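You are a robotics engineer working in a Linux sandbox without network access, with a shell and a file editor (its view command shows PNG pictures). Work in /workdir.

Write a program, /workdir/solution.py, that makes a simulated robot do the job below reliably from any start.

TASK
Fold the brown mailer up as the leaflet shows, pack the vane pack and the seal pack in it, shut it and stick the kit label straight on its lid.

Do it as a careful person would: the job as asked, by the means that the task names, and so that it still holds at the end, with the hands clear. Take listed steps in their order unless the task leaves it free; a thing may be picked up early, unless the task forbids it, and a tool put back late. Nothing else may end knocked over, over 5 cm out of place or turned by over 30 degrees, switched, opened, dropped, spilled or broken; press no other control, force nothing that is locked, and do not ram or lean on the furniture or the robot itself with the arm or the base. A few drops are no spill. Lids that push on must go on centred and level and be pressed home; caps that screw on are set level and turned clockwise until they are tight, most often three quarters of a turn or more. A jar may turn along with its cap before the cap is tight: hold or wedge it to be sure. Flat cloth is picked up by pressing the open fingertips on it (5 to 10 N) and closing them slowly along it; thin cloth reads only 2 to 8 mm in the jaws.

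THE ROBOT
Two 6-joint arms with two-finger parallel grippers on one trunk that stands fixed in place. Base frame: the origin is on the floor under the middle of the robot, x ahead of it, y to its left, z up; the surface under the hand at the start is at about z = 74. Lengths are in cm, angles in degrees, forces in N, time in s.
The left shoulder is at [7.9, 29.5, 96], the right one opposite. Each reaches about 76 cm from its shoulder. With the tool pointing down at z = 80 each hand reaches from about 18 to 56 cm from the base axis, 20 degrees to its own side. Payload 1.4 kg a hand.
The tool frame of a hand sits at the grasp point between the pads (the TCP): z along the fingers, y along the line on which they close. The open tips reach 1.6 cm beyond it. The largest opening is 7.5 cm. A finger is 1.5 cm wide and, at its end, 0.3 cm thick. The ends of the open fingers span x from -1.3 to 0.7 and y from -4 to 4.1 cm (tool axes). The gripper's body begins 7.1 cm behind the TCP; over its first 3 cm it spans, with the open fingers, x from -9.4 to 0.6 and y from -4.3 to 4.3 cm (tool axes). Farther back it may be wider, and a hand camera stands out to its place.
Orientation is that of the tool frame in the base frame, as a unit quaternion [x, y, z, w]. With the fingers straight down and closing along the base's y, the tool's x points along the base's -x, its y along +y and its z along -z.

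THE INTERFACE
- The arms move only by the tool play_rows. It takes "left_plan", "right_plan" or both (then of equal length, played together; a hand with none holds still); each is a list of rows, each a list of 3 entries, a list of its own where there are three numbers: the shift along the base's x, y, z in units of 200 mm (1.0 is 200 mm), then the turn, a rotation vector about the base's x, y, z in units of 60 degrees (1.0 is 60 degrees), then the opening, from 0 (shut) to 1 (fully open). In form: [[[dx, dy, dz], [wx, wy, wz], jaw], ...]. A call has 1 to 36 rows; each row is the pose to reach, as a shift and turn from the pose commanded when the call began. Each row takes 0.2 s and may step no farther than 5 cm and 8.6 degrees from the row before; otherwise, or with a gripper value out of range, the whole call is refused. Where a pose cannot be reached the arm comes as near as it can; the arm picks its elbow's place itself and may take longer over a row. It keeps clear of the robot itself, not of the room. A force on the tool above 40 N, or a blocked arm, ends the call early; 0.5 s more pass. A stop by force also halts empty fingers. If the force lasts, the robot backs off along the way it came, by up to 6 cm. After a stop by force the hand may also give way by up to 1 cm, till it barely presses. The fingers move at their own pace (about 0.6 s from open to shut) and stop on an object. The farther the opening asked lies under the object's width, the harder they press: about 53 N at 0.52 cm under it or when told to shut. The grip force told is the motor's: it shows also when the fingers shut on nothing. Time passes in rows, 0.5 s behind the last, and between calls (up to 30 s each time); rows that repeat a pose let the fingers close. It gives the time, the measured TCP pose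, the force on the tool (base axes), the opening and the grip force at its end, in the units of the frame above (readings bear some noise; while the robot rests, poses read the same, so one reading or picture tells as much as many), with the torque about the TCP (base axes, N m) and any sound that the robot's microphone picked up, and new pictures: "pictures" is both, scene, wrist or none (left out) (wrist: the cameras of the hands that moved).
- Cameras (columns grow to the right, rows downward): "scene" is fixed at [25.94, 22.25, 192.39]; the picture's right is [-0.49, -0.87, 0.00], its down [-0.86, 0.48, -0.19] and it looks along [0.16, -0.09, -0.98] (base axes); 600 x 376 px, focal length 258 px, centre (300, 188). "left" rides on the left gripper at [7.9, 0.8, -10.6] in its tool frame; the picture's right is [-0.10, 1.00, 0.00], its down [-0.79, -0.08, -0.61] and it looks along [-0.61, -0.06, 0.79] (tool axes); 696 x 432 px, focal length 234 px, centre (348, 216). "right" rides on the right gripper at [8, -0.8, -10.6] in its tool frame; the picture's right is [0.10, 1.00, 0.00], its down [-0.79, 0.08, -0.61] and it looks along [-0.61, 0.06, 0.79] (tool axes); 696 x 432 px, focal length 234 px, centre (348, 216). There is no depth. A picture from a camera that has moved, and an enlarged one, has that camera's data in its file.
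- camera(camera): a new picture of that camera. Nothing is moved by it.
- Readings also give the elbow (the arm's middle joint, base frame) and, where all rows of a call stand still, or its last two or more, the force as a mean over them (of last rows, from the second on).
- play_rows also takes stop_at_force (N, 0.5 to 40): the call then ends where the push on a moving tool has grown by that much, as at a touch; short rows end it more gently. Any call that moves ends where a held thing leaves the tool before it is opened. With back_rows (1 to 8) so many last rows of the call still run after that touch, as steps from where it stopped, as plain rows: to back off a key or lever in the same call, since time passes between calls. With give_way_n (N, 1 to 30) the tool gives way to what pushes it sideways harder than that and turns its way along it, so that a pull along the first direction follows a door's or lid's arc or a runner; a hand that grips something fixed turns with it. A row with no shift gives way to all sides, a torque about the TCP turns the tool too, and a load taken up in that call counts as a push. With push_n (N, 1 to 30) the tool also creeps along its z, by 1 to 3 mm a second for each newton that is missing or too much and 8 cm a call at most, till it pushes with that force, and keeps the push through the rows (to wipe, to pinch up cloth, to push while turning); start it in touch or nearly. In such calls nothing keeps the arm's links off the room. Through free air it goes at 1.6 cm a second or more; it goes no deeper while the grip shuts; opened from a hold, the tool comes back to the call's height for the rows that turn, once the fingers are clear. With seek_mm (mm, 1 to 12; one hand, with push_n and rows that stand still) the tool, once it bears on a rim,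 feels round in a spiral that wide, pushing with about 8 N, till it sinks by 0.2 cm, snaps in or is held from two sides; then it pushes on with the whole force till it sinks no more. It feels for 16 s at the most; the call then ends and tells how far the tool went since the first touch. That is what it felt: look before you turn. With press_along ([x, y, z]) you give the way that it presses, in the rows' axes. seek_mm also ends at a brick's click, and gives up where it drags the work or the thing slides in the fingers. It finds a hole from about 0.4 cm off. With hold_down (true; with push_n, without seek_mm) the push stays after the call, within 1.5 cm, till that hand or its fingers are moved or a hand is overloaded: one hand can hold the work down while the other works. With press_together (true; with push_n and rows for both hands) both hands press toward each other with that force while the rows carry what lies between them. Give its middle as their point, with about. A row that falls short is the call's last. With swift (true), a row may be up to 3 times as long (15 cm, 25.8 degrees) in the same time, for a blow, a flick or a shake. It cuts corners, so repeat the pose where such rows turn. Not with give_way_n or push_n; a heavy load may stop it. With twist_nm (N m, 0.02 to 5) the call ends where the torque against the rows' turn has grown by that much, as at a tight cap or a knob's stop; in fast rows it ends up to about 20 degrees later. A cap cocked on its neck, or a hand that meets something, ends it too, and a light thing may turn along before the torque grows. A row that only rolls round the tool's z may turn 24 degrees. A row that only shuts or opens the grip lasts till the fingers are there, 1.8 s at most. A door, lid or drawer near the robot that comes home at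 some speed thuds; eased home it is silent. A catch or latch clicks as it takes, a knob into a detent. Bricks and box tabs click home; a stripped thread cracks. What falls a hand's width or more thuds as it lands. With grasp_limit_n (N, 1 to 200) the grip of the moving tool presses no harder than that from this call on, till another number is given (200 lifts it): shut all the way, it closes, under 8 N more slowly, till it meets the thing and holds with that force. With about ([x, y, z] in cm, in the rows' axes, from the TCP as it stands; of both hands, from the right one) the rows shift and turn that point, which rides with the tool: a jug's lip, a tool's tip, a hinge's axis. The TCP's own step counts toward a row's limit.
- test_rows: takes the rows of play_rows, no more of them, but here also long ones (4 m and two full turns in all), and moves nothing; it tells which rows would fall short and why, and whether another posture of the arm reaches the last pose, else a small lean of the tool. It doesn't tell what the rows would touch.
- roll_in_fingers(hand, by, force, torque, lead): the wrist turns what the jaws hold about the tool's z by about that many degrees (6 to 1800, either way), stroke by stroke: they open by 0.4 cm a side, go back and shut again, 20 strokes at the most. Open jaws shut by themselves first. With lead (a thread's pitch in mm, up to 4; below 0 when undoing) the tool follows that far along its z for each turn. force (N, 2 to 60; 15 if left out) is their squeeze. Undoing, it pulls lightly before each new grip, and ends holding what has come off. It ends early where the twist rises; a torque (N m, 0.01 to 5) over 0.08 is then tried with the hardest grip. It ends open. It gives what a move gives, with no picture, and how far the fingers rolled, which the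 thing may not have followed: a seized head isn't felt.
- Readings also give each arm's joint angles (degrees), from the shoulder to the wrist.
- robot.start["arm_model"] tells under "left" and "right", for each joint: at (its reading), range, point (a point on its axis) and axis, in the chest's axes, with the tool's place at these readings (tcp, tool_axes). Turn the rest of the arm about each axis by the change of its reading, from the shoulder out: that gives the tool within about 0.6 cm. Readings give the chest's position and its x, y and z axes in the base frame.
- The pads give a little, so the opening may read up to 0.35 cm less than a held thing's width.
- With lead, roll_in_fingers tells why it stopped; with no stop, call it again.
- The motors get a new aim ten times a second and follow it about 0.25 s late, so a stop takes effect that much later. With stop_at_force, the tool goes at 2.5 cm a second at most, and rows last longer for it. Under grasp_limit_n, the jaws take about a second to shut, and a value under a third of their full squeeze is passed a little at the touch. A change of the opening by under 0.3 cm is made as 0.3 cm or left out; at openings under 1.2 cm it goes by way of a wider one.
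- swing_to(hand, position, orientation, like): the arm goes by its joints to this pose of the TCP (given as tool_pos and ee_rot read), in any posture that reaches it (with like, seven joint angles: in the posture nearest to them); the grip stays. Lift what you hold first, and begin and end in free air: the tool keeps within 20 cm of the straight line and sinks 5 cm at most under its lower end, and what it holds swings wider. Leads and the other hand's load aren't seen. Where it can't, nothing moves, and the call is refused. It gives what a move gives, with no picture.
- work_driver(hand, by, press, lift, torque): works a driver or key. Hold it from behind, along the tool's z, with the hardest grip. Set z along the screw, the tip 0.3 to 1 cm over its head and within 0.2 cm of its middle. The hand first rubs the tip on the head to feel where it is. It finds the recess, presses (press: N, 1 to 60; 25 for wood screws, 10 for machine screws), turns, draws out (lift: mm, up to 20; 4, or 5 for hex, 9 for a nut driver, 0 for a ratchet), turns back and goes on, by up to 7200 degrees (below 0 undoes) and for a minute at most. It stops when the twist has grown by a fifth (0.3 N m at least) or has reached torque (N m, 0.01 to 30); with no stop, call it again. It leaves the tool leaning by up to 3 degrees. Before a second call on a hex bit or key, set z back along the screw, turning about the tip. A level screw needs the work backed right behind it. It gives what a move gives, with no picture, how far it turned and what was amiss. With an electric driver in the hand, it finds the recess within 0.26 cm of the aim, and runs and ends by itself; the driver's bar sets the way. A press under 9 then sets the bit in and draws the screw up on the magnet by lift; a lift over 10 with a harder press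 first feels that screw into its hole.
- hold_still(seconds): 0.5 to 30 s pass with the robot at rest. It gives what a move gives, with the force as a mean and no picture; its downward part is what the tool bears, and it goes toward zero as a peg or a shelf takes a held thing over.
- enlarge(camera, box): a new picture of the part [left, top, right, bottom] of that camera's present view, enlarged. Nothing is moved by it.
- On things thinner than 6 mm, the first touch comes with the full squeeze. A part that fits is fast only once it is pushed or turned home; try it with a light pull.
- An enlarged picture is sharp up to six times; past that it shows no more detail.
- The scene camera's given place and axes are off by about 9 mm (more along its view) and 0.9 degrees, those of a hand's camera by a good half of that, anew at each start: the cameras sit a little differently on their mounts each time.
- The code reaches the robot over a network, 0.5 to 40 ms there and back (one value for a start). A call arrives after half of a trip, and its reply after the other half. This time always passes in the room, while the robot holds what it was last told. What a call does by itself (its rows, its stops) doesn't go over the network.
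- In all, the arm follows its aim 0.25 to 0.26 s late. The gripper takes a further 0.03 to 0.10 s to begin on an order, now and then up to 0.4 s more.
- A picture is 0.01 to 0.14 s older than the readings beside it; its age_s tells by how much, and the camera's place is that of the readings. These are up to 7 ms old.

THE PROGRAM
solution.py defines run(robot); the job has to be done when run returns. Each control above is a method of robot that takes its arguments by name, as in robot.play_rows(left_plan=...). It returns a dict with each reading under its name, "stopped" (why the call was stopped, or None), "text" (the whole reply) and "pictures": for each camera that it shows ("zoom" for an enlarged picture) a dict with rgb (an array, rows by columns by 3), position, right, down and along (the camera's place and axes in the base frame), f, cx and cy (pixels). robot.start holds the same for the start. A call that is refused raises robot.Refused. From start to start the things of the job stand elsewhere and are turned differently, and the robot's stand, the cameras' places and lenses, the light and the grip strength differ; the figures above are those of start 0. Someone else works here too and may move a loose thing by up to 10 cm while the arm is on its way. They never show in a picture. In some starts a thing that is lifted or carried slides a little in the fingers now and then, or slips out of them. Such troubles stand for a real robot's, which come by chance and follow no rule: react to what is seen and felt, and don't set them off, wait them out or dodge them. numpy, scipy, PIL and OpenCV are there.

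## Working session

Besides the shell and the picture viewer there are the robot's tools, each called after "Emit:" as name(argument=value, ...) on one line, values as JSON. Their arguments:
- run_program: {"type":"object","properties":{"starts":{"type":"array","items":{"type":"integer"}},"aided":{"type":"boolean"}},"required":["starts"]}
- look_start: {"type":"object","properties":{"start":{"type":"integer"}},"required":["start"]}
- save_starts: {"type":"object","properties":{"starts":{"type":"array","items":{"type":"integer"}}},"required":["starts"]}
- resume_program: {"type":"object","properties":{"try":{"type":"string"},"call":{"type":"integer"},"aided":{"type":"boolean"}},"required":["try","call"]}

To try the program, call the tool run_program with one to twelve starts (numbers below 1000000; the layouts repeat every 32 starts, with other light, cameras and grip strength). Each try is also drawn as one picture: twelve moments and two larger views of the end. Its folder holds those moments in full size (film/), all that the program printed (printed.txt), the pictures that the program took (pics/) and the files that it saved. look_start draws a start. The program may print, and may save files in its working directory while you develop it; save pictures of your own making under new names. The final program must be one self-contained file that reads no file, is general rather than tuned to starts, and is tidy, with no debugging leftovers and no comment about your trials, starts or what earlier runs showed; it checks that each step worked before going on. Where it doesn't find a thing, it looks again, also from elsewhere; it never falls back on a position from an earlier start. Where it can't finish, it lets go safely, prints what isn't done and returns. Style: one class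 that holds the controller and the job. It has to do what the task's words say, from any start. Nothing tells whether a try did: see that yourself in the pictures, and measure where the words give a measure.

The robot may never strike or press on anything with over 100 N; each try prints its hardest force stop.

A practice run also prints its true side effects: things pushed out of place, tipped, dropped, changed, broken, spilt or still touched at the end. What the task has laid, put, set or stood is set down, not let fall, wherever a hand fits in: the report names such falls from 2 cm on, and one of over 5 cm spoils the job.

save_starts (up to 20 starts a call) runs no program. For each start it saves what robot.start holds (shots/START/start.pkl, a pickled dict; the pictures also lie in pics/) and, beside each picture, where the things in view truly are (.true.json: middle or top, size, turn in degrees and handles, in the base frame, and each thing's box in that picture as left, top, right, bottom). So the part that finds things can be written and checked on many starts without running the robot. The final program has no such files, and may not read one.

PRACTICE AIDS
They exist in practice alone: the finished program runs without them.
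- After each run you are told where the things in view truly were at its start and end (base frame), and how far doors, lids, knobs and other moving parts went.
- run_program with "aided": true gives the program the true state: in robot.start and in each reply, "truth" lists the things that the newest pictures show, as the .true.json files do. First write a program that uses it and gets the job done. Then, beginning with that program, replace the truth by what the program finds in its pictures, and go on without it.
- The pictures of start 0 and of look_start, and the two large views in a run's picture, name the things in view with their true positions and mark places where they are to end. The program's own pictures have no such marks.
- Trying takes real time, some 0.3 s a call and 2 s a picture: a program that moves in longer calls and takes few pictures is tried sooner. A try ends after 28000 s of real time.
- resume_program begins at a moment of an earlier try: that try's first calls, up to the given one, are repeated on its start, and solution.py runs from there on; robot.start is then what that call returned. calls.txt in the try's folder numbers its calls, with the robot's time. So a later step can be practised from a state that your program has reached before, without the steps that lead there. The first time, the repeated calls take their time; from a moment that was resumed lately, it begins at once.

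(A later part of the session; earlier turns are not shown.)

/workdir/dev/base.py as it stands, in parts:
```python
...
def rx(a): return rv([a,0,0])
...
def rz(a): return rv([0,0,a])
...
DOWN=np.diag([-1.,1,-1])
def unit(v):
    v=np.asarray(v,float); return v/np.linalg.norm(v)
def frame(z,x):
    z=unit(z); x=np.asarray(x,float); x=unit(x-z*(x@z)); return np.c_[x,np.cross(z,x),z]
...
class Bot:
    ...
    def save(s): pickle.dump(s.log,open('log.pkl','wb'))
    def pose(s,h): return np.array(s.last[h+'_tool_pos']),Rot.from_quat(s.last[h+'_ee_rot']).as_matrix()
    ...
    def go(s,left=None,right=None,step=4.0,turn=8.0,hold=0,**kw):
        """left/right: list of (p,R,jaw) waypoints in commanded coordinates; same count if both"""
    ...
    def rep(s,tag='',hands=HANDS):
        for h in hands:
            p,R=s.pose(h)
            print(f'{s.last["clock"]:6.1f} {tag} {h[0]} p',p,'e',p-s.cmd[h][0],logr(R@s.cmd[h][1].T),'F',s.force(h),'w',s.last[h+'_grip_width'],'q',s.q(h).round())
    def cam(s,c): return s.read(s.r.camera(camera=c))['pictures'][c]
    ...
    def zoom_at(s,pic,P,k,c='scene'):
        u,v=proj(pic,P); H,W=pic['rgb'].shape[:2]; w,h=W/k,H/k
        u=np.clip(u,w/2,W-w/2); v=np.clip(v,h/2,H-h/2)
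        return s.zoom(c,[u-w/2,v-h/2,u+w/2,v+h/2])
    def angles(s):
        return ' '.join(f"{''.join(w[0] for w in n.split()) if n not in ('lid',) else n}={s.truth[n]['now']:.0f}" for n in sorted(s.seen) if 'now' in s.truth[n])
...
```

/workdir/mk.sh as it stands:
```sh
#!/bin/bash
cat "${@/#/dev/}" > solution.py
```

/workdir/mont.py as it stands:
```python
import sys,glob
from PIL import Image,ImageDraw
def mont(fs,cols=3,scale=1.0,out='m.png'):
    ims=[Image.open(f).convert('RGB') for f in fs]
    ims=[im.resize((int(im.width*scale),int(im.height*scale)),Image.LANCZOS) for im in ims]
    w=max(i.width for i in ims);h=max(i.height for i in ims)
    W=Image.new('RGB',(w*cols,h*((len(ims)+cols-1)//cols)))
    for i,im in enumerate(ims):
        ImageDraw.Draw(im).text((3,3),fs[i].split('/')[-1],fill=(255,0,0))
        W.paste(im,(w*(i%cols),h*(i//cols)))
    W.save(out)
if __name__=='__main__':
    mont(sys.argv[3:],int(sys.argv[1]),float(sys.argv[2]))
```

View /workdir/m.png

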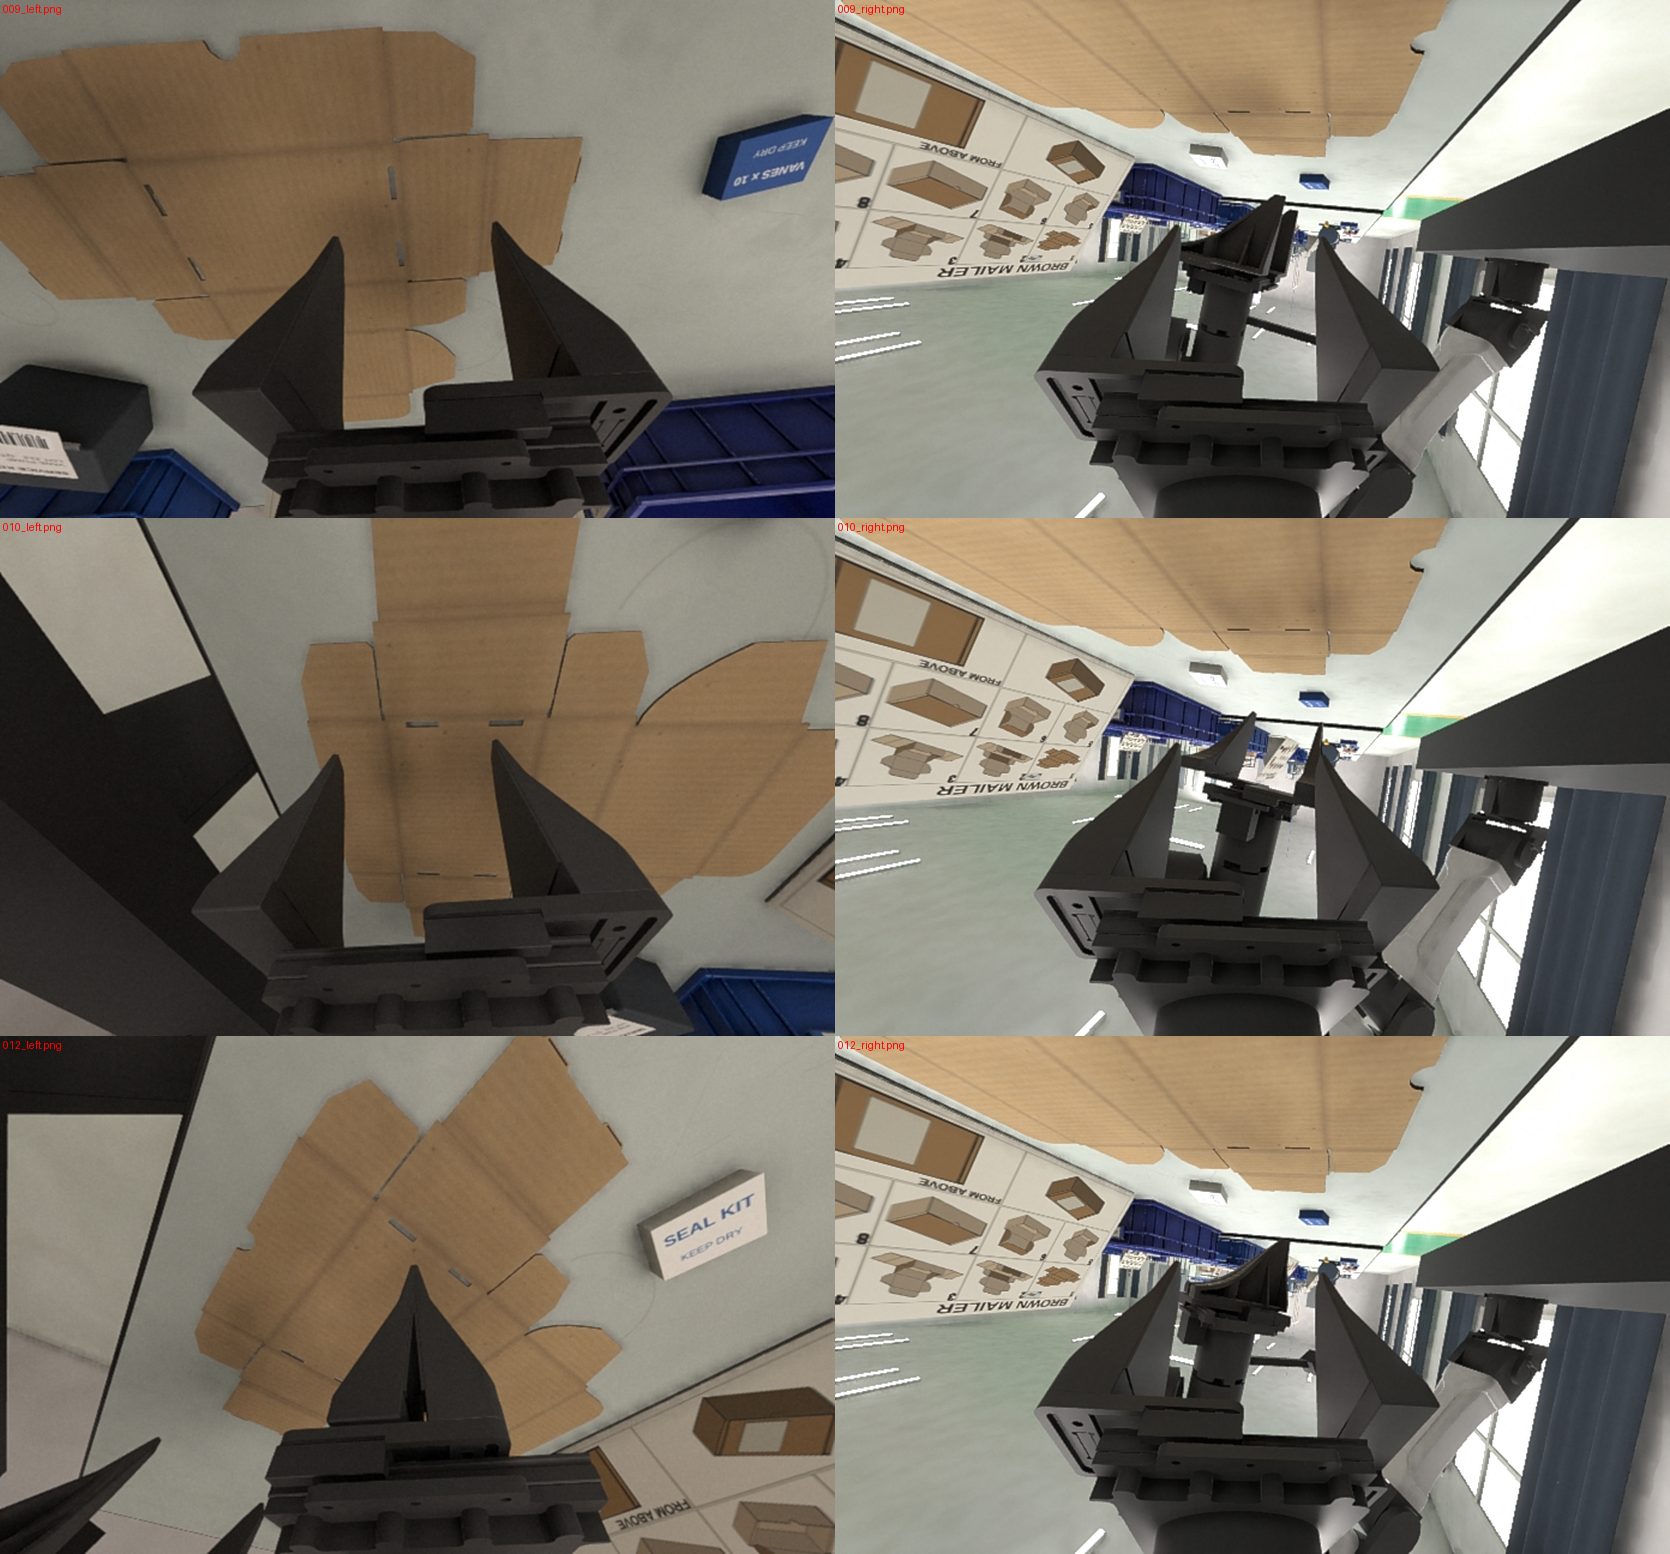

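```bash
cd /workdir && cat >> dev/base.py <<'E'
import sys
sys.stdout=open('out.txt','w',buffering=1)
E
sed -i 's/^import sys$/import sys/; s/^sys.stdout=open.*/if "__file__" not in globals() or "dev" not in __file__: sys.stdout=open("out.txt","w",buffering=1)/' dev/base.py
cat > dev/e2.py <<'E'
def run(robot):
    b=Bot(robot)
    b.go(left=(np.array([30,42,100.]),DOWN,1),right=(np.array([30,-42,100.]),DOWN,1),pictures='scene')
    sc=b.last['pictures']['scene']
    print(sc['position'])
    for P in ([80,12,88],[80,-8,88],[74,-8,76]):
        b.zoom_at(sc,P,4)
    cp=sc['position']
    P=np.array([50,16,100.])
    v=unit(P-cp)
    z=unit(np.array([1,-0.3,0])-v*(v@np.array([1,-0.3,0])))
    R0=frame(z,v)
    for Rl,g in ((R0,1),(R0,0),(R0@rz(90),0),(R0@rz(90),1),(R0@rz(-90),0)):
        b.go(left=(P+z*5,Rl,g),hold=2)
        b.rep('',['left'])
        b.zoom_at(sc,P-z*3,3.0)
    b.save()
E
./mk.sh base.py e2.py
```

```text
(no output)
```

Emit:
run_program(starts=[4])

```text
start 4: the program ran to its end; ended at 19 s after 15 calls; force stops 0; side effects: none; picture: runs/004_start4/film.png
truly, at the start (base frame, cm): brown mailer middle [45.4, -2.4, 74.1], turned -125.0 degrees; vane pack middle [37.0, 27.0, 74.9], turned -117.0 degrees; brown mailer inside top [45.8, -2.6, 74.3], turned -125.0 degrees; seal pack middle [53.0, 33.7, 74.8], turned 84.0 degrees; kit label middle [58.9, -37.8, 81.5], turned -95.0 degrees; brown mailer left front ear middle [44.8, 13.0, 74.1], turned to -0.0 degrees (shut 90.0, open 0.0); brown mailer right front ear middle [30.8, -7.2, 74.1], turned to -0.0 degrees (shut 90.0, open 0.0); brown mailer front wall middle [37.7, 2.9, 74.1], turned to 0.0 degrees (shut 90.0, open 0.0); brown mailer right wall top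 middle [36.0, -16.1, 74.1], turned to 0.0 degrees (shut 90.0, open 0.0); brown mailer right outer wall middle [38.0, -13.2, 74.1], turned to 0.0 degrees (shut 90.0, open 0.0); brown mailer right inner wall middle [33.9, -19.0, 74.1], turned to 0.0 degrees (shut 90.0, open 0.0); brown mailer left outer wall middle [52.9, 8.4, 74.1], turned to 0.0 degrees (shut 90.0, open 0.0); brown mailer left wall top middle [54.9, 11.3, 74.1], turned to 0.0 degrees (shut 90.0, open 0.0); brown mailer left inner wall middle [56.9, 14.2, 74.1], turned to 0.0 degrees (shut 90.0, open 0.0); brown mailer right back ear middle [46.1, -17.7, 74.1], turned to 0.0 degrees (shut 90.0, open 0.0); brown mailer back wall middle [53.2, -7.7, 74.1], turned to -0.0 degrees (shut 90.0, open 0.0)
truly, at the end (base frame, cm): brown mailer middle [45.4, -2.4, 74.1], turned -125.0 degrees; vane pack middle [37.0, 27.0, 74.9], turned -117.0 degrees; brown mailer inside top [45.8, -2.6, 74.3], turned -125.0 degrees; seal pack middle [53.0, 33.7, 74.8], turned 84.0 degrees; kit label middle [58.9, -37.8, 81.5], turned -95.0 degrees; brown mailer left inner wall middle [56.9, 14.2, 74.1], turned to 0.0 degrees (shut 90.0, open 0.0); brown mailer left wall top middle [54.9, 11.3, 74.1], turned to 0.0 degrees (shut 90.0, open 0.0); brown mailer left outer wall middle [52.9, 8.4, 74.1], turned to 0.0 degrees (shut 90.0, open 0.0); brown mailer left front ear middle [44.8, 13.0, 74.1], turned to -0.0 degrees (shut 90.0, open 0.0); brown mailer left back ear middle [60.0, 2.4, 74.1], turned to 0.0 degrees (shut 90.0, open 0.0); brown mailer front wall middle [37.7, 2.9, 74.1], turned to 0.0 degrees (shut 90.0, open 0.0); brown mailer left lid wing middle [67.2, -3.9, 74.1], turned to 0.0 degrees (shut 90.0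, open 0.0); brown mailer back wall middle [53.2, -7.7, 74.1], turned to -0.0 degrees (shut 90.0, open 0.0); brown mailer right inner wall middle [33.9, -19.0, 74.1], turned to 0.0 degrees (shut 90.0, open 0.0); leaflet middle [83.7, -1.3, 87.3], turned -87.0 degrees; brown mailer right wall top middle [36.0, -16.1, 74.1], turned to 0.0 degrees (shut 90.0, open 0.0)
truly, parts that move: brown mailer left front ear turns from 90 (shut) to 0 (open) degrees: -0 at the start, -0 to -0 on the way, -0 at the end; brown mailer right front ear turns from 90 (shut) to 0 (open) degrees: -0 at the start, -0 to -0 on the way, -0 at the end; brown mailer front wall turns from 90 (shut) to 0 (open) degrees: 0 at the start, 0 to 0 on the way, 0 at the end; brown mailer right wall top turns from 90 (shut) to 0 (open) degrees: 0 at the start, 0 to 0 on the way, 0 at the end; brown mailer right outer wall turns from 90 (shut) to 0 (open) degrees: 0 at the start, 0 to 0 on the way, 0 at the end; brown mailer right inner wall turns from 90 (shut) to 0 (open) degrees: 0 at the start, 0 to 0 on the way, 0 at the end; brown mailer left outer wall turns from 90 (shut) to 0 (open) degrees: 0 at the start, 0 to 0 on the way, 0 at the end; brown mailer left wall top turns from 90 (shut) to 0 (open) degrees: 0 at the start, 0 to 0 on the way, 0 at the end
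```

```bash
cd /workdir && R=$(ls -d runs/* | tail -1); ls $R; cat $R/out.txt; python3 mont.py 3 1 $R/pics/*zoom.png
```

```text
calls.txt
film
film.png
log.pkl
out.txt
pics
printed.txt
solution.py
[ 29.9    5.73 180.09]
   6.2  l p [ 54.56  14.5  100.98] e [-0.08  0.09  0.02] [-0.11  0.09 -0.12] F [-0.1  0.8  1.4] w 7.51 q [ 18.  21. 136. -78.  90. -11.]
   7.7  l p [ 54.59  14.44 101.07] e [-0.05  0.03  0.11] [-0.14 -0.07 -0.13] F [-0.4  1.  -0.1] w 0.0 q [ 19.  21. 136. -78.  90. -11.]
  11.0  l p [ 54.58  14.45 101.07] e [-0.06  0.04  0.11] [-0.04  0.29 -0.14] F [-1.5  0.1  0.9] w 0.0 q [  24.   33.  134.  -88.   95. -102.]
  12.6  l p [ 54.58  14.37 101.  ] e [-0.06 -0.04  0.04] [ 0.09  0.38 -0.12] F [-1.1  0.6  0.2] w 7.45 q [  24.   33.  134.  -88.   95. -102.]
  19.1  l p [ 54.58  14.4  100.83] e [-0.06 -0.01 -0.13] [0.19 0.17 0.18] F [-0.7  0.2 -1.3] w 0.0 q [ 10.  30. 134. -85.  82.  80.]
```

View /workdir/m.png

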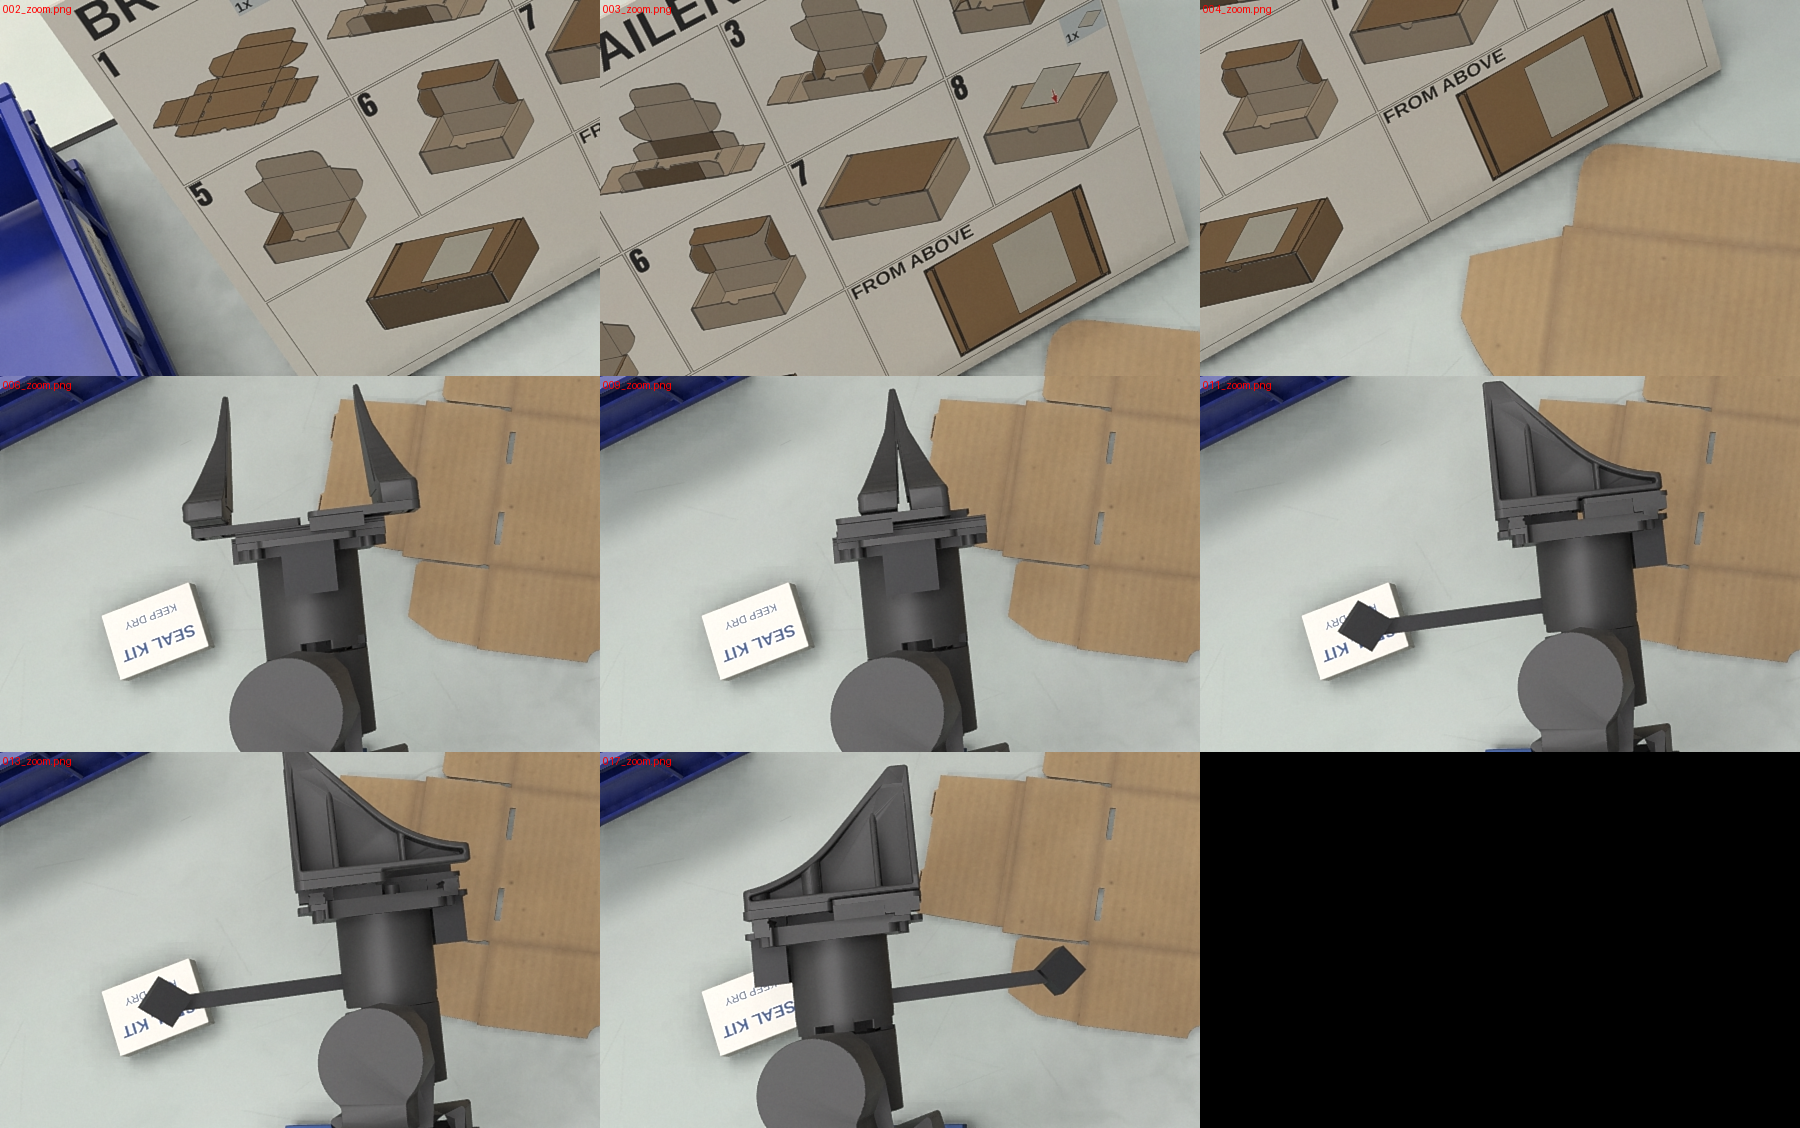

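```bash
cd /workdir && cat > dev/e3.py <<'E'
def run(robot):
    b=Bot(robot)
    m=b.truth['brown mailer']; c=np.array(m['centre']); c[2]=74; B=rz(m['yaw'])
    W=lambda x,y,z: c+B@[x,y,z]
    def T(p,R): return p-R@[0,0,1.3]
    RL=rx(-20)@DOWN
    RR=rx(40)@DOWN
    b.go(left=(T(W(-2,0,6),RL),RL,0),right=(T(W(25.5,0,6),RR),RR,0))
    b.rep()
    for z in (1.5,1,0.5,0,-0.5,-1):
        b.go(left=(T(W(-2,0,z),RL),RL,0),right=(T(W(25.5,0,z),RR),RR,0))
        b.rep(f'z{z}')
    b.go(right=(T(W(25.5,0,-0.2),RR),RR,0),pictures='both')
    for x in (24,23.5,23,22.5):
        b.go(right=(T(W(x,0,-0.2),RR),RR,0))
        b.rep(f'x{x}')
    b.cam('right')
    for x,z in ((22.5,0.5),(22.3,1.5),(21.5,2.5),(20,3)):
        b.go(right=(T(W(x,0,z),RR),RR,0),pictures='both')
        b.rep(f'x{x} z{z}'); print(b.angles(),b.truth['brown mailer']['centre'])
    b.save()
E
./mk.sh base.py e3.py
```

```text
(no output)
```

Emit:
run_program(starts=[5], aided=true)

```text
start 5: the program ran to its end; ended at 15 s after 17 calls; force stops 0; side effects: sk box is still touched; picture: runs/005_start5/film.png
truly, at the start (base frame, cm): brown mailer middle [38.9, -1.4, 74.1], turned -93.0 degrees; vane pack middle [37.3, 35.7, 74.9], turned -81.0 degrees; brown mailer inside top [39.3, -1.4, 74.3], turned -93.0 degrees; seal pack middle [53.7, 22.4, 74.8], turned 74.0 degrees; kit label middle [55.7, -31.2, 81.5], turned -119.0 degrees; brown mailer right front ear middle [29.1, -13.2, 74.1], turned to -0.0 degrees (shut 90.0, open 0.0); brown mailer right outer wall middle [38.3, -14.4, 74.1], turned to 0.0 degrees (shut 90.0, open 0.0); brown mailer right wall top middle [38.2, -18.0, 74.1], turned to 0.0 degrees (shut 90.0, open 0.0); brown mailer front wall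 middle [29.6, -0.9, 74.1], turned to 0.0 degrees (shut 90.0, open 0.0); brown mailer right inner wall middle [38.0, -21.5, 74.1], turned to 0.0 degrees (shut 90.0, open 0.0); brown mailer right back ear middle [47.6, -14.0, 74.1], turned to 0.0 degrees (shut 90.0, open 0.0); brown mailer back wall middle [48.3, -1.8, 74.1], turned to -0.0 degrees (shut 90.0, open 0.0); brown mailer left front ear middle [30.2, 11.3, 74.1], turned to -0.0 degrees (shut 90.0, open 0.0); brown mailer left outer wall middle [39.5, 11.7, 74.1], turned to 0.0 degrees (shut 90.0, open 0.0); brown mailer right lid wing middle [57.1, -13.3, 74.1], turned to 0.0 degrees (shut 90.0, open 0.0); brown mailer lid middle [57.5, -2.2, 74.1], turned to -0.0 degrees (shut 90.0, open 0.0)
truly, at the end (base frame, cm): brown mailer middle [38.9, -1.4, 74.1], turned -93.0 degrees; vane pack middle [37.3, 35.7, 74.9], turned -81.0 degrees; brown mailer inside top [39.3, -1.4, 74.3], turned -93.0 degrees; seal pack middle [53.7, 22.4, 74.8], turned 74.0 degrees; kit label middle [55.7, -31.2, 81.5], turned -119.0 degrees; brown mailer right inner wall middle [38.0, -21.5, 74.2], turned to -0.0 degrees (shut 90.0, open 0.0); brown mailer right wall top middle [38.1, -18.0, 74.2], turned to -0.0 degrees (shut 90.0, open 0.0); brown mailer right outer wall middle [38.3, -14.4, 74.2], turned to 0.0 degrees (shut 90.0, open 0.0); brown mailer left outer wall middle [39.5, 11.7, 74.2], turned to 0.0 degrees (shut 90.0, open 0.0); brown mailer back wall middle [48.3, -1.8, 74.1], turned to 0.0 degrees (shut 90.0, open 0.0); brown mailer front wall middle [29.5, -0.9, 74.2], turned to 0.0 degrees (shut 90.0, open 0.0); brown mailer left back ear middle [48.7, 10.4, 74.2], turned to 0.0 degrees (shut 90.0, open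 0.0); brown mailer left front ear middle [30.2, 11.3, 74.2], turned to 0.0 degrees (shut 90.0, open 0.0); brown mailer left wall top middle [39.7, 15.3, 74.2], turned to -0.0 degrees (shut 90.0, open 0.0); brown mailer right front ear middle [29.1, -13.1, 74.2], turned to 0.0 degrees (shut 90.0, open 0.0); brown mailer right back ear middle [47.6, -14.0, 74.2], turned to 0.0 degrees (shut 90.0, open 0.0)
truly, parts that move: brown mailer right front ear turns from 90 (shut) to 0 (open) degrees: -0 at the start, -0 to -0 on the way, 0 at the end; brown mailer right outer wall turns from 90 (shut) to 0 (open) degrees: 0 at the start, 0 to 0 on the way, 0 at the end; brown mailer right wall top turns from 90 (shut) to 0 (open) degrees: 0 at the start, 0 to 0 on the way, -0 at the end; brown mailer front wall turns from 90 (shut) to 0 (open) degrees: 0 at the start, 0 to 0 on the way, 0 at the end; brown mailer right inner wall turns from 90 (shut) to 0 (open) degrees: 0 at the start, 0 to 0 on the way, -0 at the end; brown mailer right back ear turns from 90 (shut) to 0 (open) degrees: 0 at the start, 0 to 0 on the way, 0 at the end; brown mailer back wall turns from 90 (shut) to 0 (open) degrees: -0 at the start, -0 to -0 on the way, 0 at the end; brown mailer left front ear turns from 90 (shut) to 0 (open) degrees: -0 at the start, -0 to -0 on the way, 0 at the end
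```

```bash
cd /workdir && R=$(ls -d runs/* | tail -1); cat $R/out.txt; python3 mont.py 3 0.85 $(ls $R/pics/*right.png | tail -n +2)
```

```text
   3.4  l p [39.11  0.96 81.38] e [ 0.11 -0.08  0.16] [ 0.3  -0.43  0.19] F [-7.2  3.8  0. ] w 0.0 q [32. 43. 87. 39. 74. 34.]
   3.4  r p [ 37.54 -27.67  81.  ] e [-0.03  0.03  0.  ] [-0.23 -0.11 -0.04] F [-4.4  2.7  1.1] w 0.0 q [-13.  38. 104.  48.  51. -17.]
   4.3 z1.5 l p [39.21  0.83 76.92] e [ 0.21 -0.21  0.2 ] [ 0.3  -0.43  0.19] F [-2.4  2.1  1. ] w 0.0 q [32. 48. 89. 32. 74. 34.]
   4.3 z1.5 r p [ 37.59 -27.77  76.83] e [ 0.02 -0.07  0.33] [-0.12 -0.04  0.11] F [ 2.4 -1.   0.2] w 0.0 q [-13.  45. 104.  42.  51. -17.]
   5.0 z1 l p [39.25  0.87 76.44] e [ 0.25 -0.17  0.22] [ 0.08 -0.32  0.17] F [ 7.  -2.9  0.4] w 0.0 q [32. 49. 89. 31. 74. 34.]
   5.0 z1 r p [ 37.53 -27.82  76.2 ] e [-0.04 -0.12  0.2 ] [-0.12 -0.11 -0.04] F [0.7 0.  2. ] w 0.0 q [-13.  46. 104.  41.  51. -17.]
   5.7 z0.5 l p [39.19  0.81 76.35] e [ 0.19 -0.23  0.63] [ 0.08 -0.32  0.17] F [-0.2  0.6  2.2] w 0.0 q [32. 49. 89. 31. 73. 34.]
   5.7 z0.5 r p [ 37.48 -27.85  75.67] e [-0.09 -0.15  0.17] [-0.12  0.04 -0.11] F [-2.2  0.6  2.8] w 0.0 q [-13.  46. 104.  40.  51. -17.]
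   6.5 z0 l p [39.18  0.8  76.31] e [ 0.18 -0.24  1.09] [ 0.08 -0.32  0.17] F [-1.3  1.5  5.1] w 0.0 q [32. 49. 89. 31. 73. 34.]
   6.5 z0 r p [ 37.5  -27.83  75.67] e [-0.07 -0.13  0.67] [-0.12 -0.   -0.  ] F [-3.   1.   3.6] w 0.0 q [-13.  46. 104.  40.  51. -17.]
   7.2 z-0.5 l p [39.15  0.81 76.23] e [ 0.15 -0.23  1.51] [-0.39  0.06  0.34] F [-2.8  2.3  6.9] w 0.0 q [32. 49. 89. 31. 73. 34.]
   7.2 z-0.5 r p [ 37.56 -27.77  75.62] e [-0.01 -0.07  1.12] [ 0.13  0.04 -0.11] F [-1.  -1.5  6.5] w 0.0 q [-13.  47. 104.  40.  51. -17.]
   7.9 z-1 l p [39.21  0.9  76.21] e [ 0.21 -0.14  1.99] [-0.62  0.08  0.45] F [2.6 0.1 6.4] w 0.0 q [32. 49. 89. 31. 73. 34.]
   7.9 z-1 r p [ 37.56 -27.73  75.6 ] e [-0.01 -0.03  1.6 ] [ 0.71  0.05 -0.47] F [-3.8 -0.8  8.4] w 0.0 q [-14.  47. 104.  40.  51. -17.]
   9.4 x24 l p [39.13  0.82 76.18] e [ 0.13 -0.22  1.96] [-0.62  0.17  0.32] F [-1.6  2.1  7.7] w 0.0 q [32. 49. 89. 31. 73. 34.]
   9.4 x24 r p [ 37.73 -27.4   75.64] e [ 0.09 -1.2   0.84] [ 0.13  0.62 -1.36] F [-0.1 -8.1  7.4] w 0.0 q [-13.  46. 105.  39.  51. -15.]
  10.1 x23.5 l p [39.13  0.82 76.18] e [ 0.13 -0.22  1.96] [-0.62  0.17  0.32] F [-1.6  1.5  7.4] w 0.0 q [32. 49. 89. 31. 72. 34.]
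  10.1 x23.5 r p [ 37.84 -27.16  75.63] e [ 0.17 -1.46  0.83] [-0.38  0.48 -1.65] F [ 0.1 -7.8  6.6] w 0.0 q [-12.  46. 105.  38.  51. -14.]
  10.8 x23 l p [39.13  0.81 76.18] e [ 0.13 -0.23  1.96] [-0.73  0.17  0.32] F [-1.7  1.9  8.4] w 0.0 q [32. 49. 89. 31. 72. 34.]
  10.8 x23 r p [ 38.08 -26.71  75.64] e [ 0.38 -1.51  0.84] [-0.99  0.   -1.34] F [ 0.7 -8.1  5.5] w 0.0 q [-11.  46. 105.  37.  52. -13.]
  11.6 x22.5 l p [39.13  0.81 76.18] e [ 0.13 -0.23  1.96] [-0.73  0.17  0.32] F [-1.6  2.1  8.5] w 0.0 q [32. 49. 89. 31. 72. 34.]
  11.6 x22.5 r p [ 38.3  -26.14  75.64] e [ 0.58 -1.44  0.84] [-1.21 -0.55 -1.18] F [ 1.  -7.   6.8] w 0.0 q [-10.  45. 106.  36.  52. -12.]
  12.3 x22.5 z0.5 l p [39.13  0.82 76.18] e [ 0.13 -0.22  1.96] [-0.73  0.29  0.3 ] F [-2.2  3.4  7.9] w 0.0 q [32. 49. 89. 31. 72. 34.]
  12.3 x22.5 z0.5 r p [ 38.19 -25.41  75.76] e [ 0.47 -0.71  0.26] [-0.99 -0.39 -0.26] F [ 3.1 -3.2  2.7] w 0.0 q [ -9.  45. 106.  36.  52. -12.]
bw=0 fw=0 lbe=0 lfe=0 low=0 lwt=-0 rbe=0 rfe=0 riw=-0 row=0 rwt=-0 [38.9, -1.4, 74.1]
  13.1 x22.3 z1.5 l p [39.12  0.82 76.18] e [ 0.12 -0.22  1.96] [-0.73  0.29  0.3 ] F [-2.   2.1  7.4] w 0.0 q [32. 49. 89. 31. 72. 34.]
  13.1 x22.3 z1.5 r p [ 37.85 -24.83  76.07] e [ 0.12 -0.32 -0.43] [-0.85  0.11  0.04] F [ 2.3 -0.8 -1.7] w 0.0 q [ -8.  44. 107.  36.  51. -11.]
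bw=0 fw=0 lbe=0 lfe=0 low=0 lwt=-0 rbe=0 rfe=0 riw=-0 row=0 rwt=-0 [38.9, -1.4, 74.1]
  13.8 x21.5 z2.5 l p [39.12  0.82 76.18] e [ 0.12 -0.22  1.96] [-0.73  0.29  0.3 ] F [-1.4  1.5  7.5] w 0.0 q [32. 49. 89. 31. 72. 34.]
  13.8 x21.5 z2.5 r p [ 37.8  -23.9   77.21] e [ 0.03 -0.19 -0.29] [-0.27 -0.15  0.07] F [ 4.1 -1.8 -2. ] w 0.0 q [ -7.  42. 108.  36.  51.  -9.]
bw=0 fw=0 lbe=0 lfe=0 low=0 lwt=-0 rbe=0 rfe=0 riw=-0 row=0 rwt=-0 [38.9, -1.4, 74.1]
  14.6 x20 z3 l p [39.12  0.82 76.18] e [ 0.12 -0.22  1.96] [-0.85  0.29  0.3 ] F [-1.7  2.3  7.3] w 0.0 q [32. 49. 89. 31. 72. 34.]
  14.6 x20 z3 r p [ 37.71 -22.31  77.79] e [-0.14 -0.1  -0.21] [-0.23  0.22  0.08] F [ 3.  -1.8 -1.7] w 0.0 q [ -5.  41. 109.  35.  50.  -6.]
bw=0 fw=0 lbe=0 lfe=0 low=0 lwt=-0 rbe=0 rfe=0 riw=-0 row=0 rwt=-0 [38.9, -1.4, 74.1]
```

View /workdir/m.png

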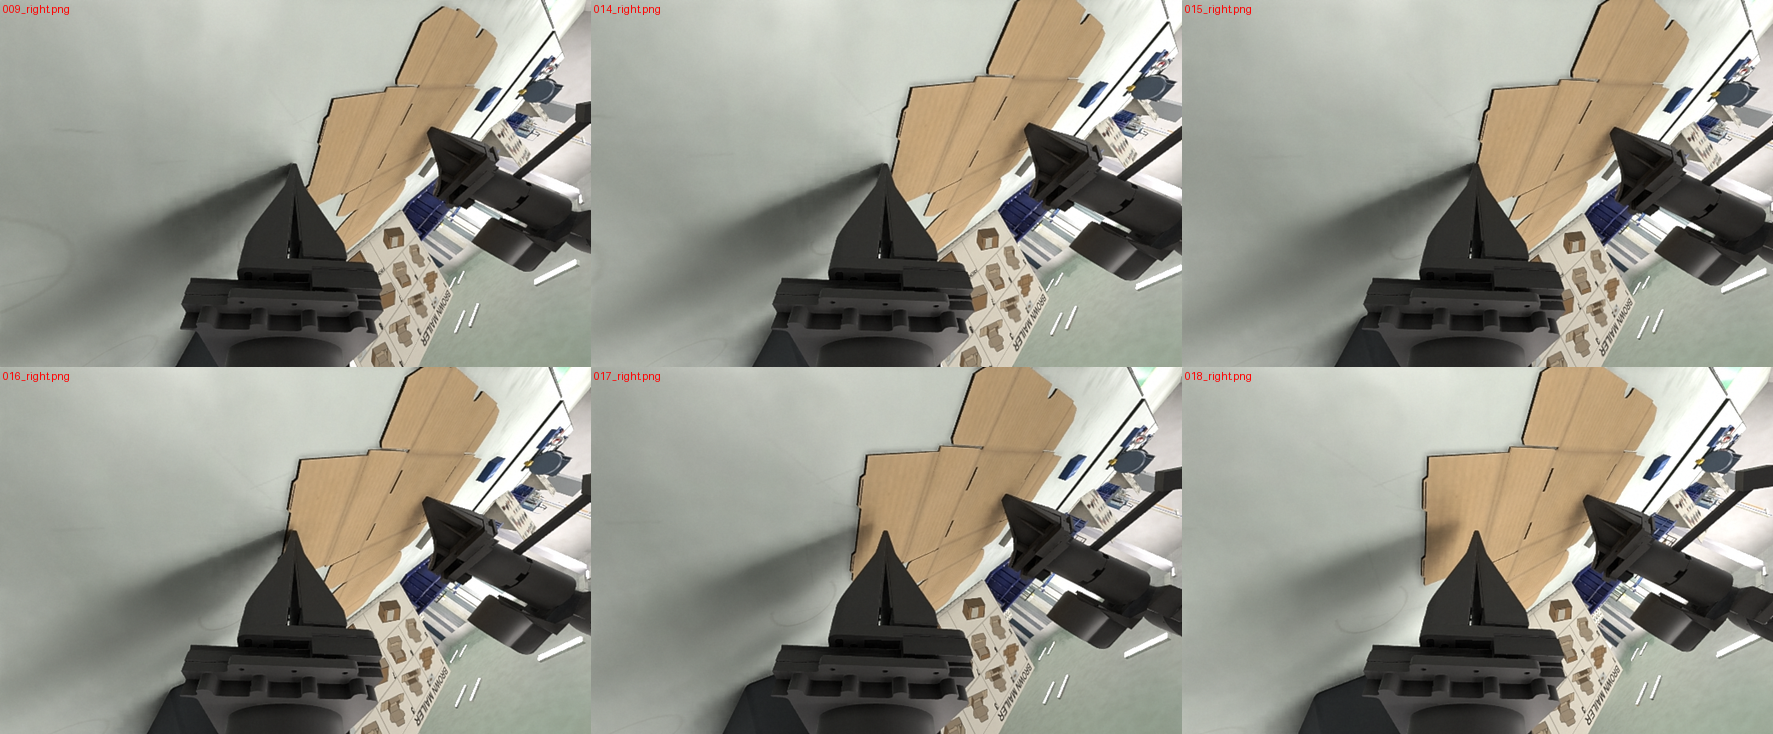

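```bash
cd /workdir && cat > dev/e3.py <<'E'
def run(robot):
    b=Bot(robot)
    m=b.truth['brown mailer']; c=np.array(m['centre']); c[2]=74; B=rz(m['yaw'])
    W=lambda x,y,z: c+B@[x,y,z]
    def T(p,R,y=0): return p-R@[0,y,1.3]
    RL=rx(-20)@DOWN
    b.go(left=(T(W(-2,0,4),RL),RL,0))
    b.go(left=(T(W(-2,0,-1.5),RL),RL,0))
    for tilt,g in ((15,0),(20,0.6),(45,0.6),(60,0.6)):
        RR=rx(tilt)@DOWN; y=-3.75*g
        P=lambda x,z:(T(W(x,0,z),RR,y),RR,g)
        b.go(right=P(25,4))
        b.go(right=P(25,-0.4),step=2)
        z0=(b.pose('right')[0]-P(25,0)[0])[2]
        print('tilt',tilt,g,'z0',z0)
        b.go(right=P(22,z0-0.3),step=0.5)
        b.rep('push',['right']); b.cam('right');print(b.angles(),b.truth['brown mailer']['centre'])
        b.go(right=[P(22,z0+1),P(21.5,z0+2.5)],step=0.5,pictures='wrist')
        b.rep('lift',['right']);print(b.angles(),b.truth['brown mailer']['centre'])
        b.go(right=[P(26,3)],pictures='wrist');print(b.angles(),b.truth['brown mailer']['centre'])
    b.save()
E
./mk.sh base.py e3.py
```

```text
(no output)
```

Emit:
run_program(starts=[5], aided=true)

```text
start 5: the program ran to its end; ended at 34 s after 26 calls; force stops 0; side effects: sk box is still touched; picture: runs/006_start5/film.png
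truly, at the start (base frame, cm): brown mailer middle [38.9, -1.4, 74.1], turned -93.0 degrees; vane pack middle [37.3, 35.7, 74.9], turned -81.0 degrees; brown mailer inside top [39.3, -1.4, 74.3], turned -93.0 degrees; seal pack middle [53.7, 22.4, 74.8], turned 74.0 degrees; kit label middle [55.7, -31.2, 81.5], turned -119.0 degrees; brown mailer right front ear middle [29.1, -13.2, 74.1], turned to -0.0 degrees (shut 90.0, open 0.0); brown mailer right outer wall middle [38.3, -14.4, 74.1], turned to 0.0 degrees (shut 90.0, open 0.0); brown mailer right wall top middle [38.2, -18.0, 74.1], turned to 0.0 degrees (shut 90.0, open 0.0); brown mailer front wall middle [29.6, -0.9, 74.1], turned to 0.0 degrees (shut 90.0, open 0.0); brown mailer right inner wall middle [38.0, -21.5, 74.1], turned to 0.0 degrees (shut 90.0, open 0.0); brown mailer right back ear middle [47.6, -14.0, 74.1], turned to 0.0 degrees (shut 90.0, open 0.0); brown mailer back wall middle [48.3, -1.8, 74.1], turned to -0.0 degrees (shut 90.0, open 0.0); brown mailer left front ear middle [30.2, 11.3, 74.1], turned to -0.0 degrees (shut 90.0, open 0.0); brown mailer left outer wall middle [39.5, 11.7, 74.1], turned to 0.0 degrees (shut 90.0, open 0.0); brown mailer right lid wing middle [57.1, -13.3, 74.1], turned to 0.0 degrees (shut 90.0, open 0.0); brown mailer lid middle [57.5, -2.2, 74.1], turned to -0.0 degrees (shut 90.0, open 0.0)
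truly, at the end (base frame, cm): brown mailer middle [38.9, -1.4, 74.1], turned -93.0 degrees; vane pack middle [37.3, 35.7, 74.9], turned -81.0 degrees; brown mailer inside top [39.3, -1.4, 74.3], turned -93.0 degrees; seal pack middle [53.7, 22.4, 74.8], turned 74.0 degrees; kit label middle [55.7, -31.2, 81.5], turned -119.0 degrees; brown mailer right inner wall middle [38.0, -21.6, 74.2], turned to 0.0 degrees (shut 90.0, open 0.0); brown mailer left outer wall middle [39.5, 11.7, 74.2], turned to 0.0 degrees (shut 90.0, open 0.0); brown mailer back wall middle [48.3, -1.8, 74.1], turned to 0.0 degrees (shut 90.0, open 0.0); brown mailer right wall top middle [38.1, -18.0, 74.2], turned to 0.0 degrees (shut 90.0, open 0.0); brown mailer front wall middle [29.6, -0.9, 74.2], turned to 0.1 degrees (shut 90.0, open 0.0); brown mailer left back ear middle [48.8, 10.4, 74.2], turned to 0.0 degrees (shut 90.0, open 0.0); brown mailer left wall top middle [39.7, 15.3, 74.2], turned to -0.0 degrees (shut 90.0, open 0.0); brown mailer left front ear middle [30.2, 11.3, 74.2], turned to 0.0 degrees (shut 90.0, open 0.0); brown mailer right outer wall middle [38.3, -14.4, 74.2], turned to 0.0 degrees (shut 90.0, open 0.0); brown mailer left inner wall middle [39.9, 18.8, 74.2], turned to -0.0 degrees (shut 90.0, open 0.0); brown mailer right front ear middle [29.1, -13.2, 74.2], turned to -0.0 degrees (shut 90.0, open 0.0)
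truly, parts that move: brown mailer right front ear turns from 90 (shut) to 0 (open) degrees: -0 at the start, -0 to -0 on the way, -0 at the end; brown mailer right outer wall turns from 90 (shut) to 0 (open) degrees: 0 at the start, 0 to 0 on the way, 0 at the end; brown mailer right wall top turns from 90 (shut) to 0 (open) degrees: 0 at the start, 0 to 0 on the way, 0 at the end; brown mailer front wall turns from 90 (shut) to 0 (open) degrees: 0 at the start, 0 to 0.1 on the way, 0.1 at the end; brown mailer right inner wall turns from 90 (shut) to 0 (open) degrees: 0 at the start, 0 to 0 on the way, 0 at the end; brown mailer right back ear turns from 90 (shut) to 0 (open) degrees: 0 at the start, 0 to 0 on the way, 0 at the end; brown mailer back wall turns from 90 (shut) to 0 (open) degrees: -0 at the start, -0 to -0 on the way, 0 at the end; brown mailer left front ear turns from 90 (shut) to 0 (open) degrees: -0 at the start, -0 to -0 on the way, 0 at the end
```

```bash
cd /workdir && R=$(ls -d runs/* | tail -1); cat $R/out.txt; python3 mont.py 3 0.7 $(ls $R/pics/*right.png | tail -n +2)
```

```text
tilt 15 0 z0 0.3442964258242114
   9.3 push r p [ 37.72 -24.92  75.62] e [-0.03 -1.21  0.32] [-2.48  0.36 -0.07] F [-1.2 -3.8  3.2] w 0.0 q [  2.  38. 110.  32.  78.   2.]
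bw=0 fw=0 lbe=0 lfe=0 low=0 lwt=-0 rbe=0 rfe=-0 riw=0 row=-0 rwt=0 [38.9, -1.4, 74.1]
  11.2 lift r p [ 37.72 -23.59  77.68] e [-0.05 -0.38 -0.42] [-1.11  0.34  0.04] F [ 0.4 -0.6 -1.6] w 0.0 q [  4.  35. 110.  35.  76.   4.]
bw=0 fw=0 lbe=0 lfe=0 low=0 lwt=-0 rbe=0 rfe=-0 riw=0 row=0 rwt=0 [38.9, -1.4, 74.1]
bw=0 fw=0 lbe=0 lfe=0 liw=-0 low=0 lwt=-0 rfe=-0 riw=0 row=0 rwt=0 [38.9, -1.4, 74.1]
tilt 20 0.6 z0 0.3888542704955569
  16.5 push r p [ 37.96 -22.73  76.33] e [ 0.21 -1.03  0.25] [-1.81 -0.45 -0.08] F [-0.3 -3.6  3.1] w 4.55 q [  3.  37. 111.  31.  72.   4.]
bw=0 fw=0 lbe=0 lfe=0 low=0 lwt=-0 rbe=0 rfe=-0 riw=-0 row=0 rwt=-0 [38.9, -1.4, 74.1]
  18.4 lift r p [ 37.65 -21.67  78.42] e [-0.12 -0.47 -0.46] [-1.    0.23  0.04] F [-0.1 -0.4 -1.1] w 4.53 q [  5.  34. 110.  34.  71.   5.]
bw=0 fw=0 lbe=0 lfe=0 low=0 lwt=-0 rbe=0 rfe=-0 riw=-0 row=0 rwt=-0 [38.9, -1.4, 74.1]
bw=0 fw=0 lbe=0 lfe=0 low=0 lwt=-0 rbe=0 rfe=-0 riw=-0 row=0 rwt=-0 [38.9, -1.4, 74.1]
tilt 45 0.6 z0 0.7197709267877599
  23.8 push r p [ 38.26 -23.7   77.26] e [ 0.51 -1.    0.33] [-0.95 -0.93 -0.76] F [ 0.9 -6.2  2.6] w 4.53 q [ -8.  44. 107.  36.  46. -10.]
bw=0 fw=0 lbe=0 lfe=0 low=0 lwt=-0 rbe=0 rfe=-0 riw=0 row=0 rwt=-0 [38.9, -1.4, 74.1]
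  25.7 lift r p [ 37.81 -22.34  79.26] e [ 0.04 -0.14 -0.47] [-0.69 -0.11 -0.04] F [ 1.6 -1.5 -1.6] w 4.53 q [ -6.  40. 108.  38.  46.  -9.]
bw=0 fw=0 lbe=0 lfe=0 low=0 lwt=-0 rbe=0 rfe=-0 riw=0 row=0 rwt=-0 [38.9, -1.4, 74.1]
bw=0 fw=0 lbe=0 lfe=0 liw=-0 low=0 lwt=-0 rfe=-0 riw=0 row=0 rwt=-0 [38.9, -1.4, 74.1]
tilt 60 0.6 z0 0.9414428414850136
  30.7 push r p [ 38.21 -24.41  77.58] e [ 0.46 -1.04  0.34] [-0.77 -0.51 -0.95] F [ 1.9 -6.7  1.7] w 4.53 q [-14.  53.  99.  48.  33. -24.]
bw=0 fw=0 lbe=0 lfe=0 low=0 lwt=-0 rbe=0 rfe=-0 riw=0 row=0 rwt=-0 [38.9, -1.4, 74.1]
  32.6 lift r p [ 37.78 -23.09  79.61] e [ 0.01 -0.22 -0.43] [-0.51 -0.11  0.2 ] F [ 1.7 -1.1 -1.6] w 4.53 q [-12.  49. 101.  49.  32. -22.]
bw=0 fw=0 lbe=0 lfe=0 low=0 lwt=-0 rbe=0 rfe=-0 riw=0 row=0 rwt=0 [38.9, -1.4, 74.1]
bw=0 fw=0 lbe=0 lfe=0 liw=-0 low=0 lwt=-0 rfe=-0 riw=0 row=0 rwt=0 [38.9, -1.4, 74.1]
```

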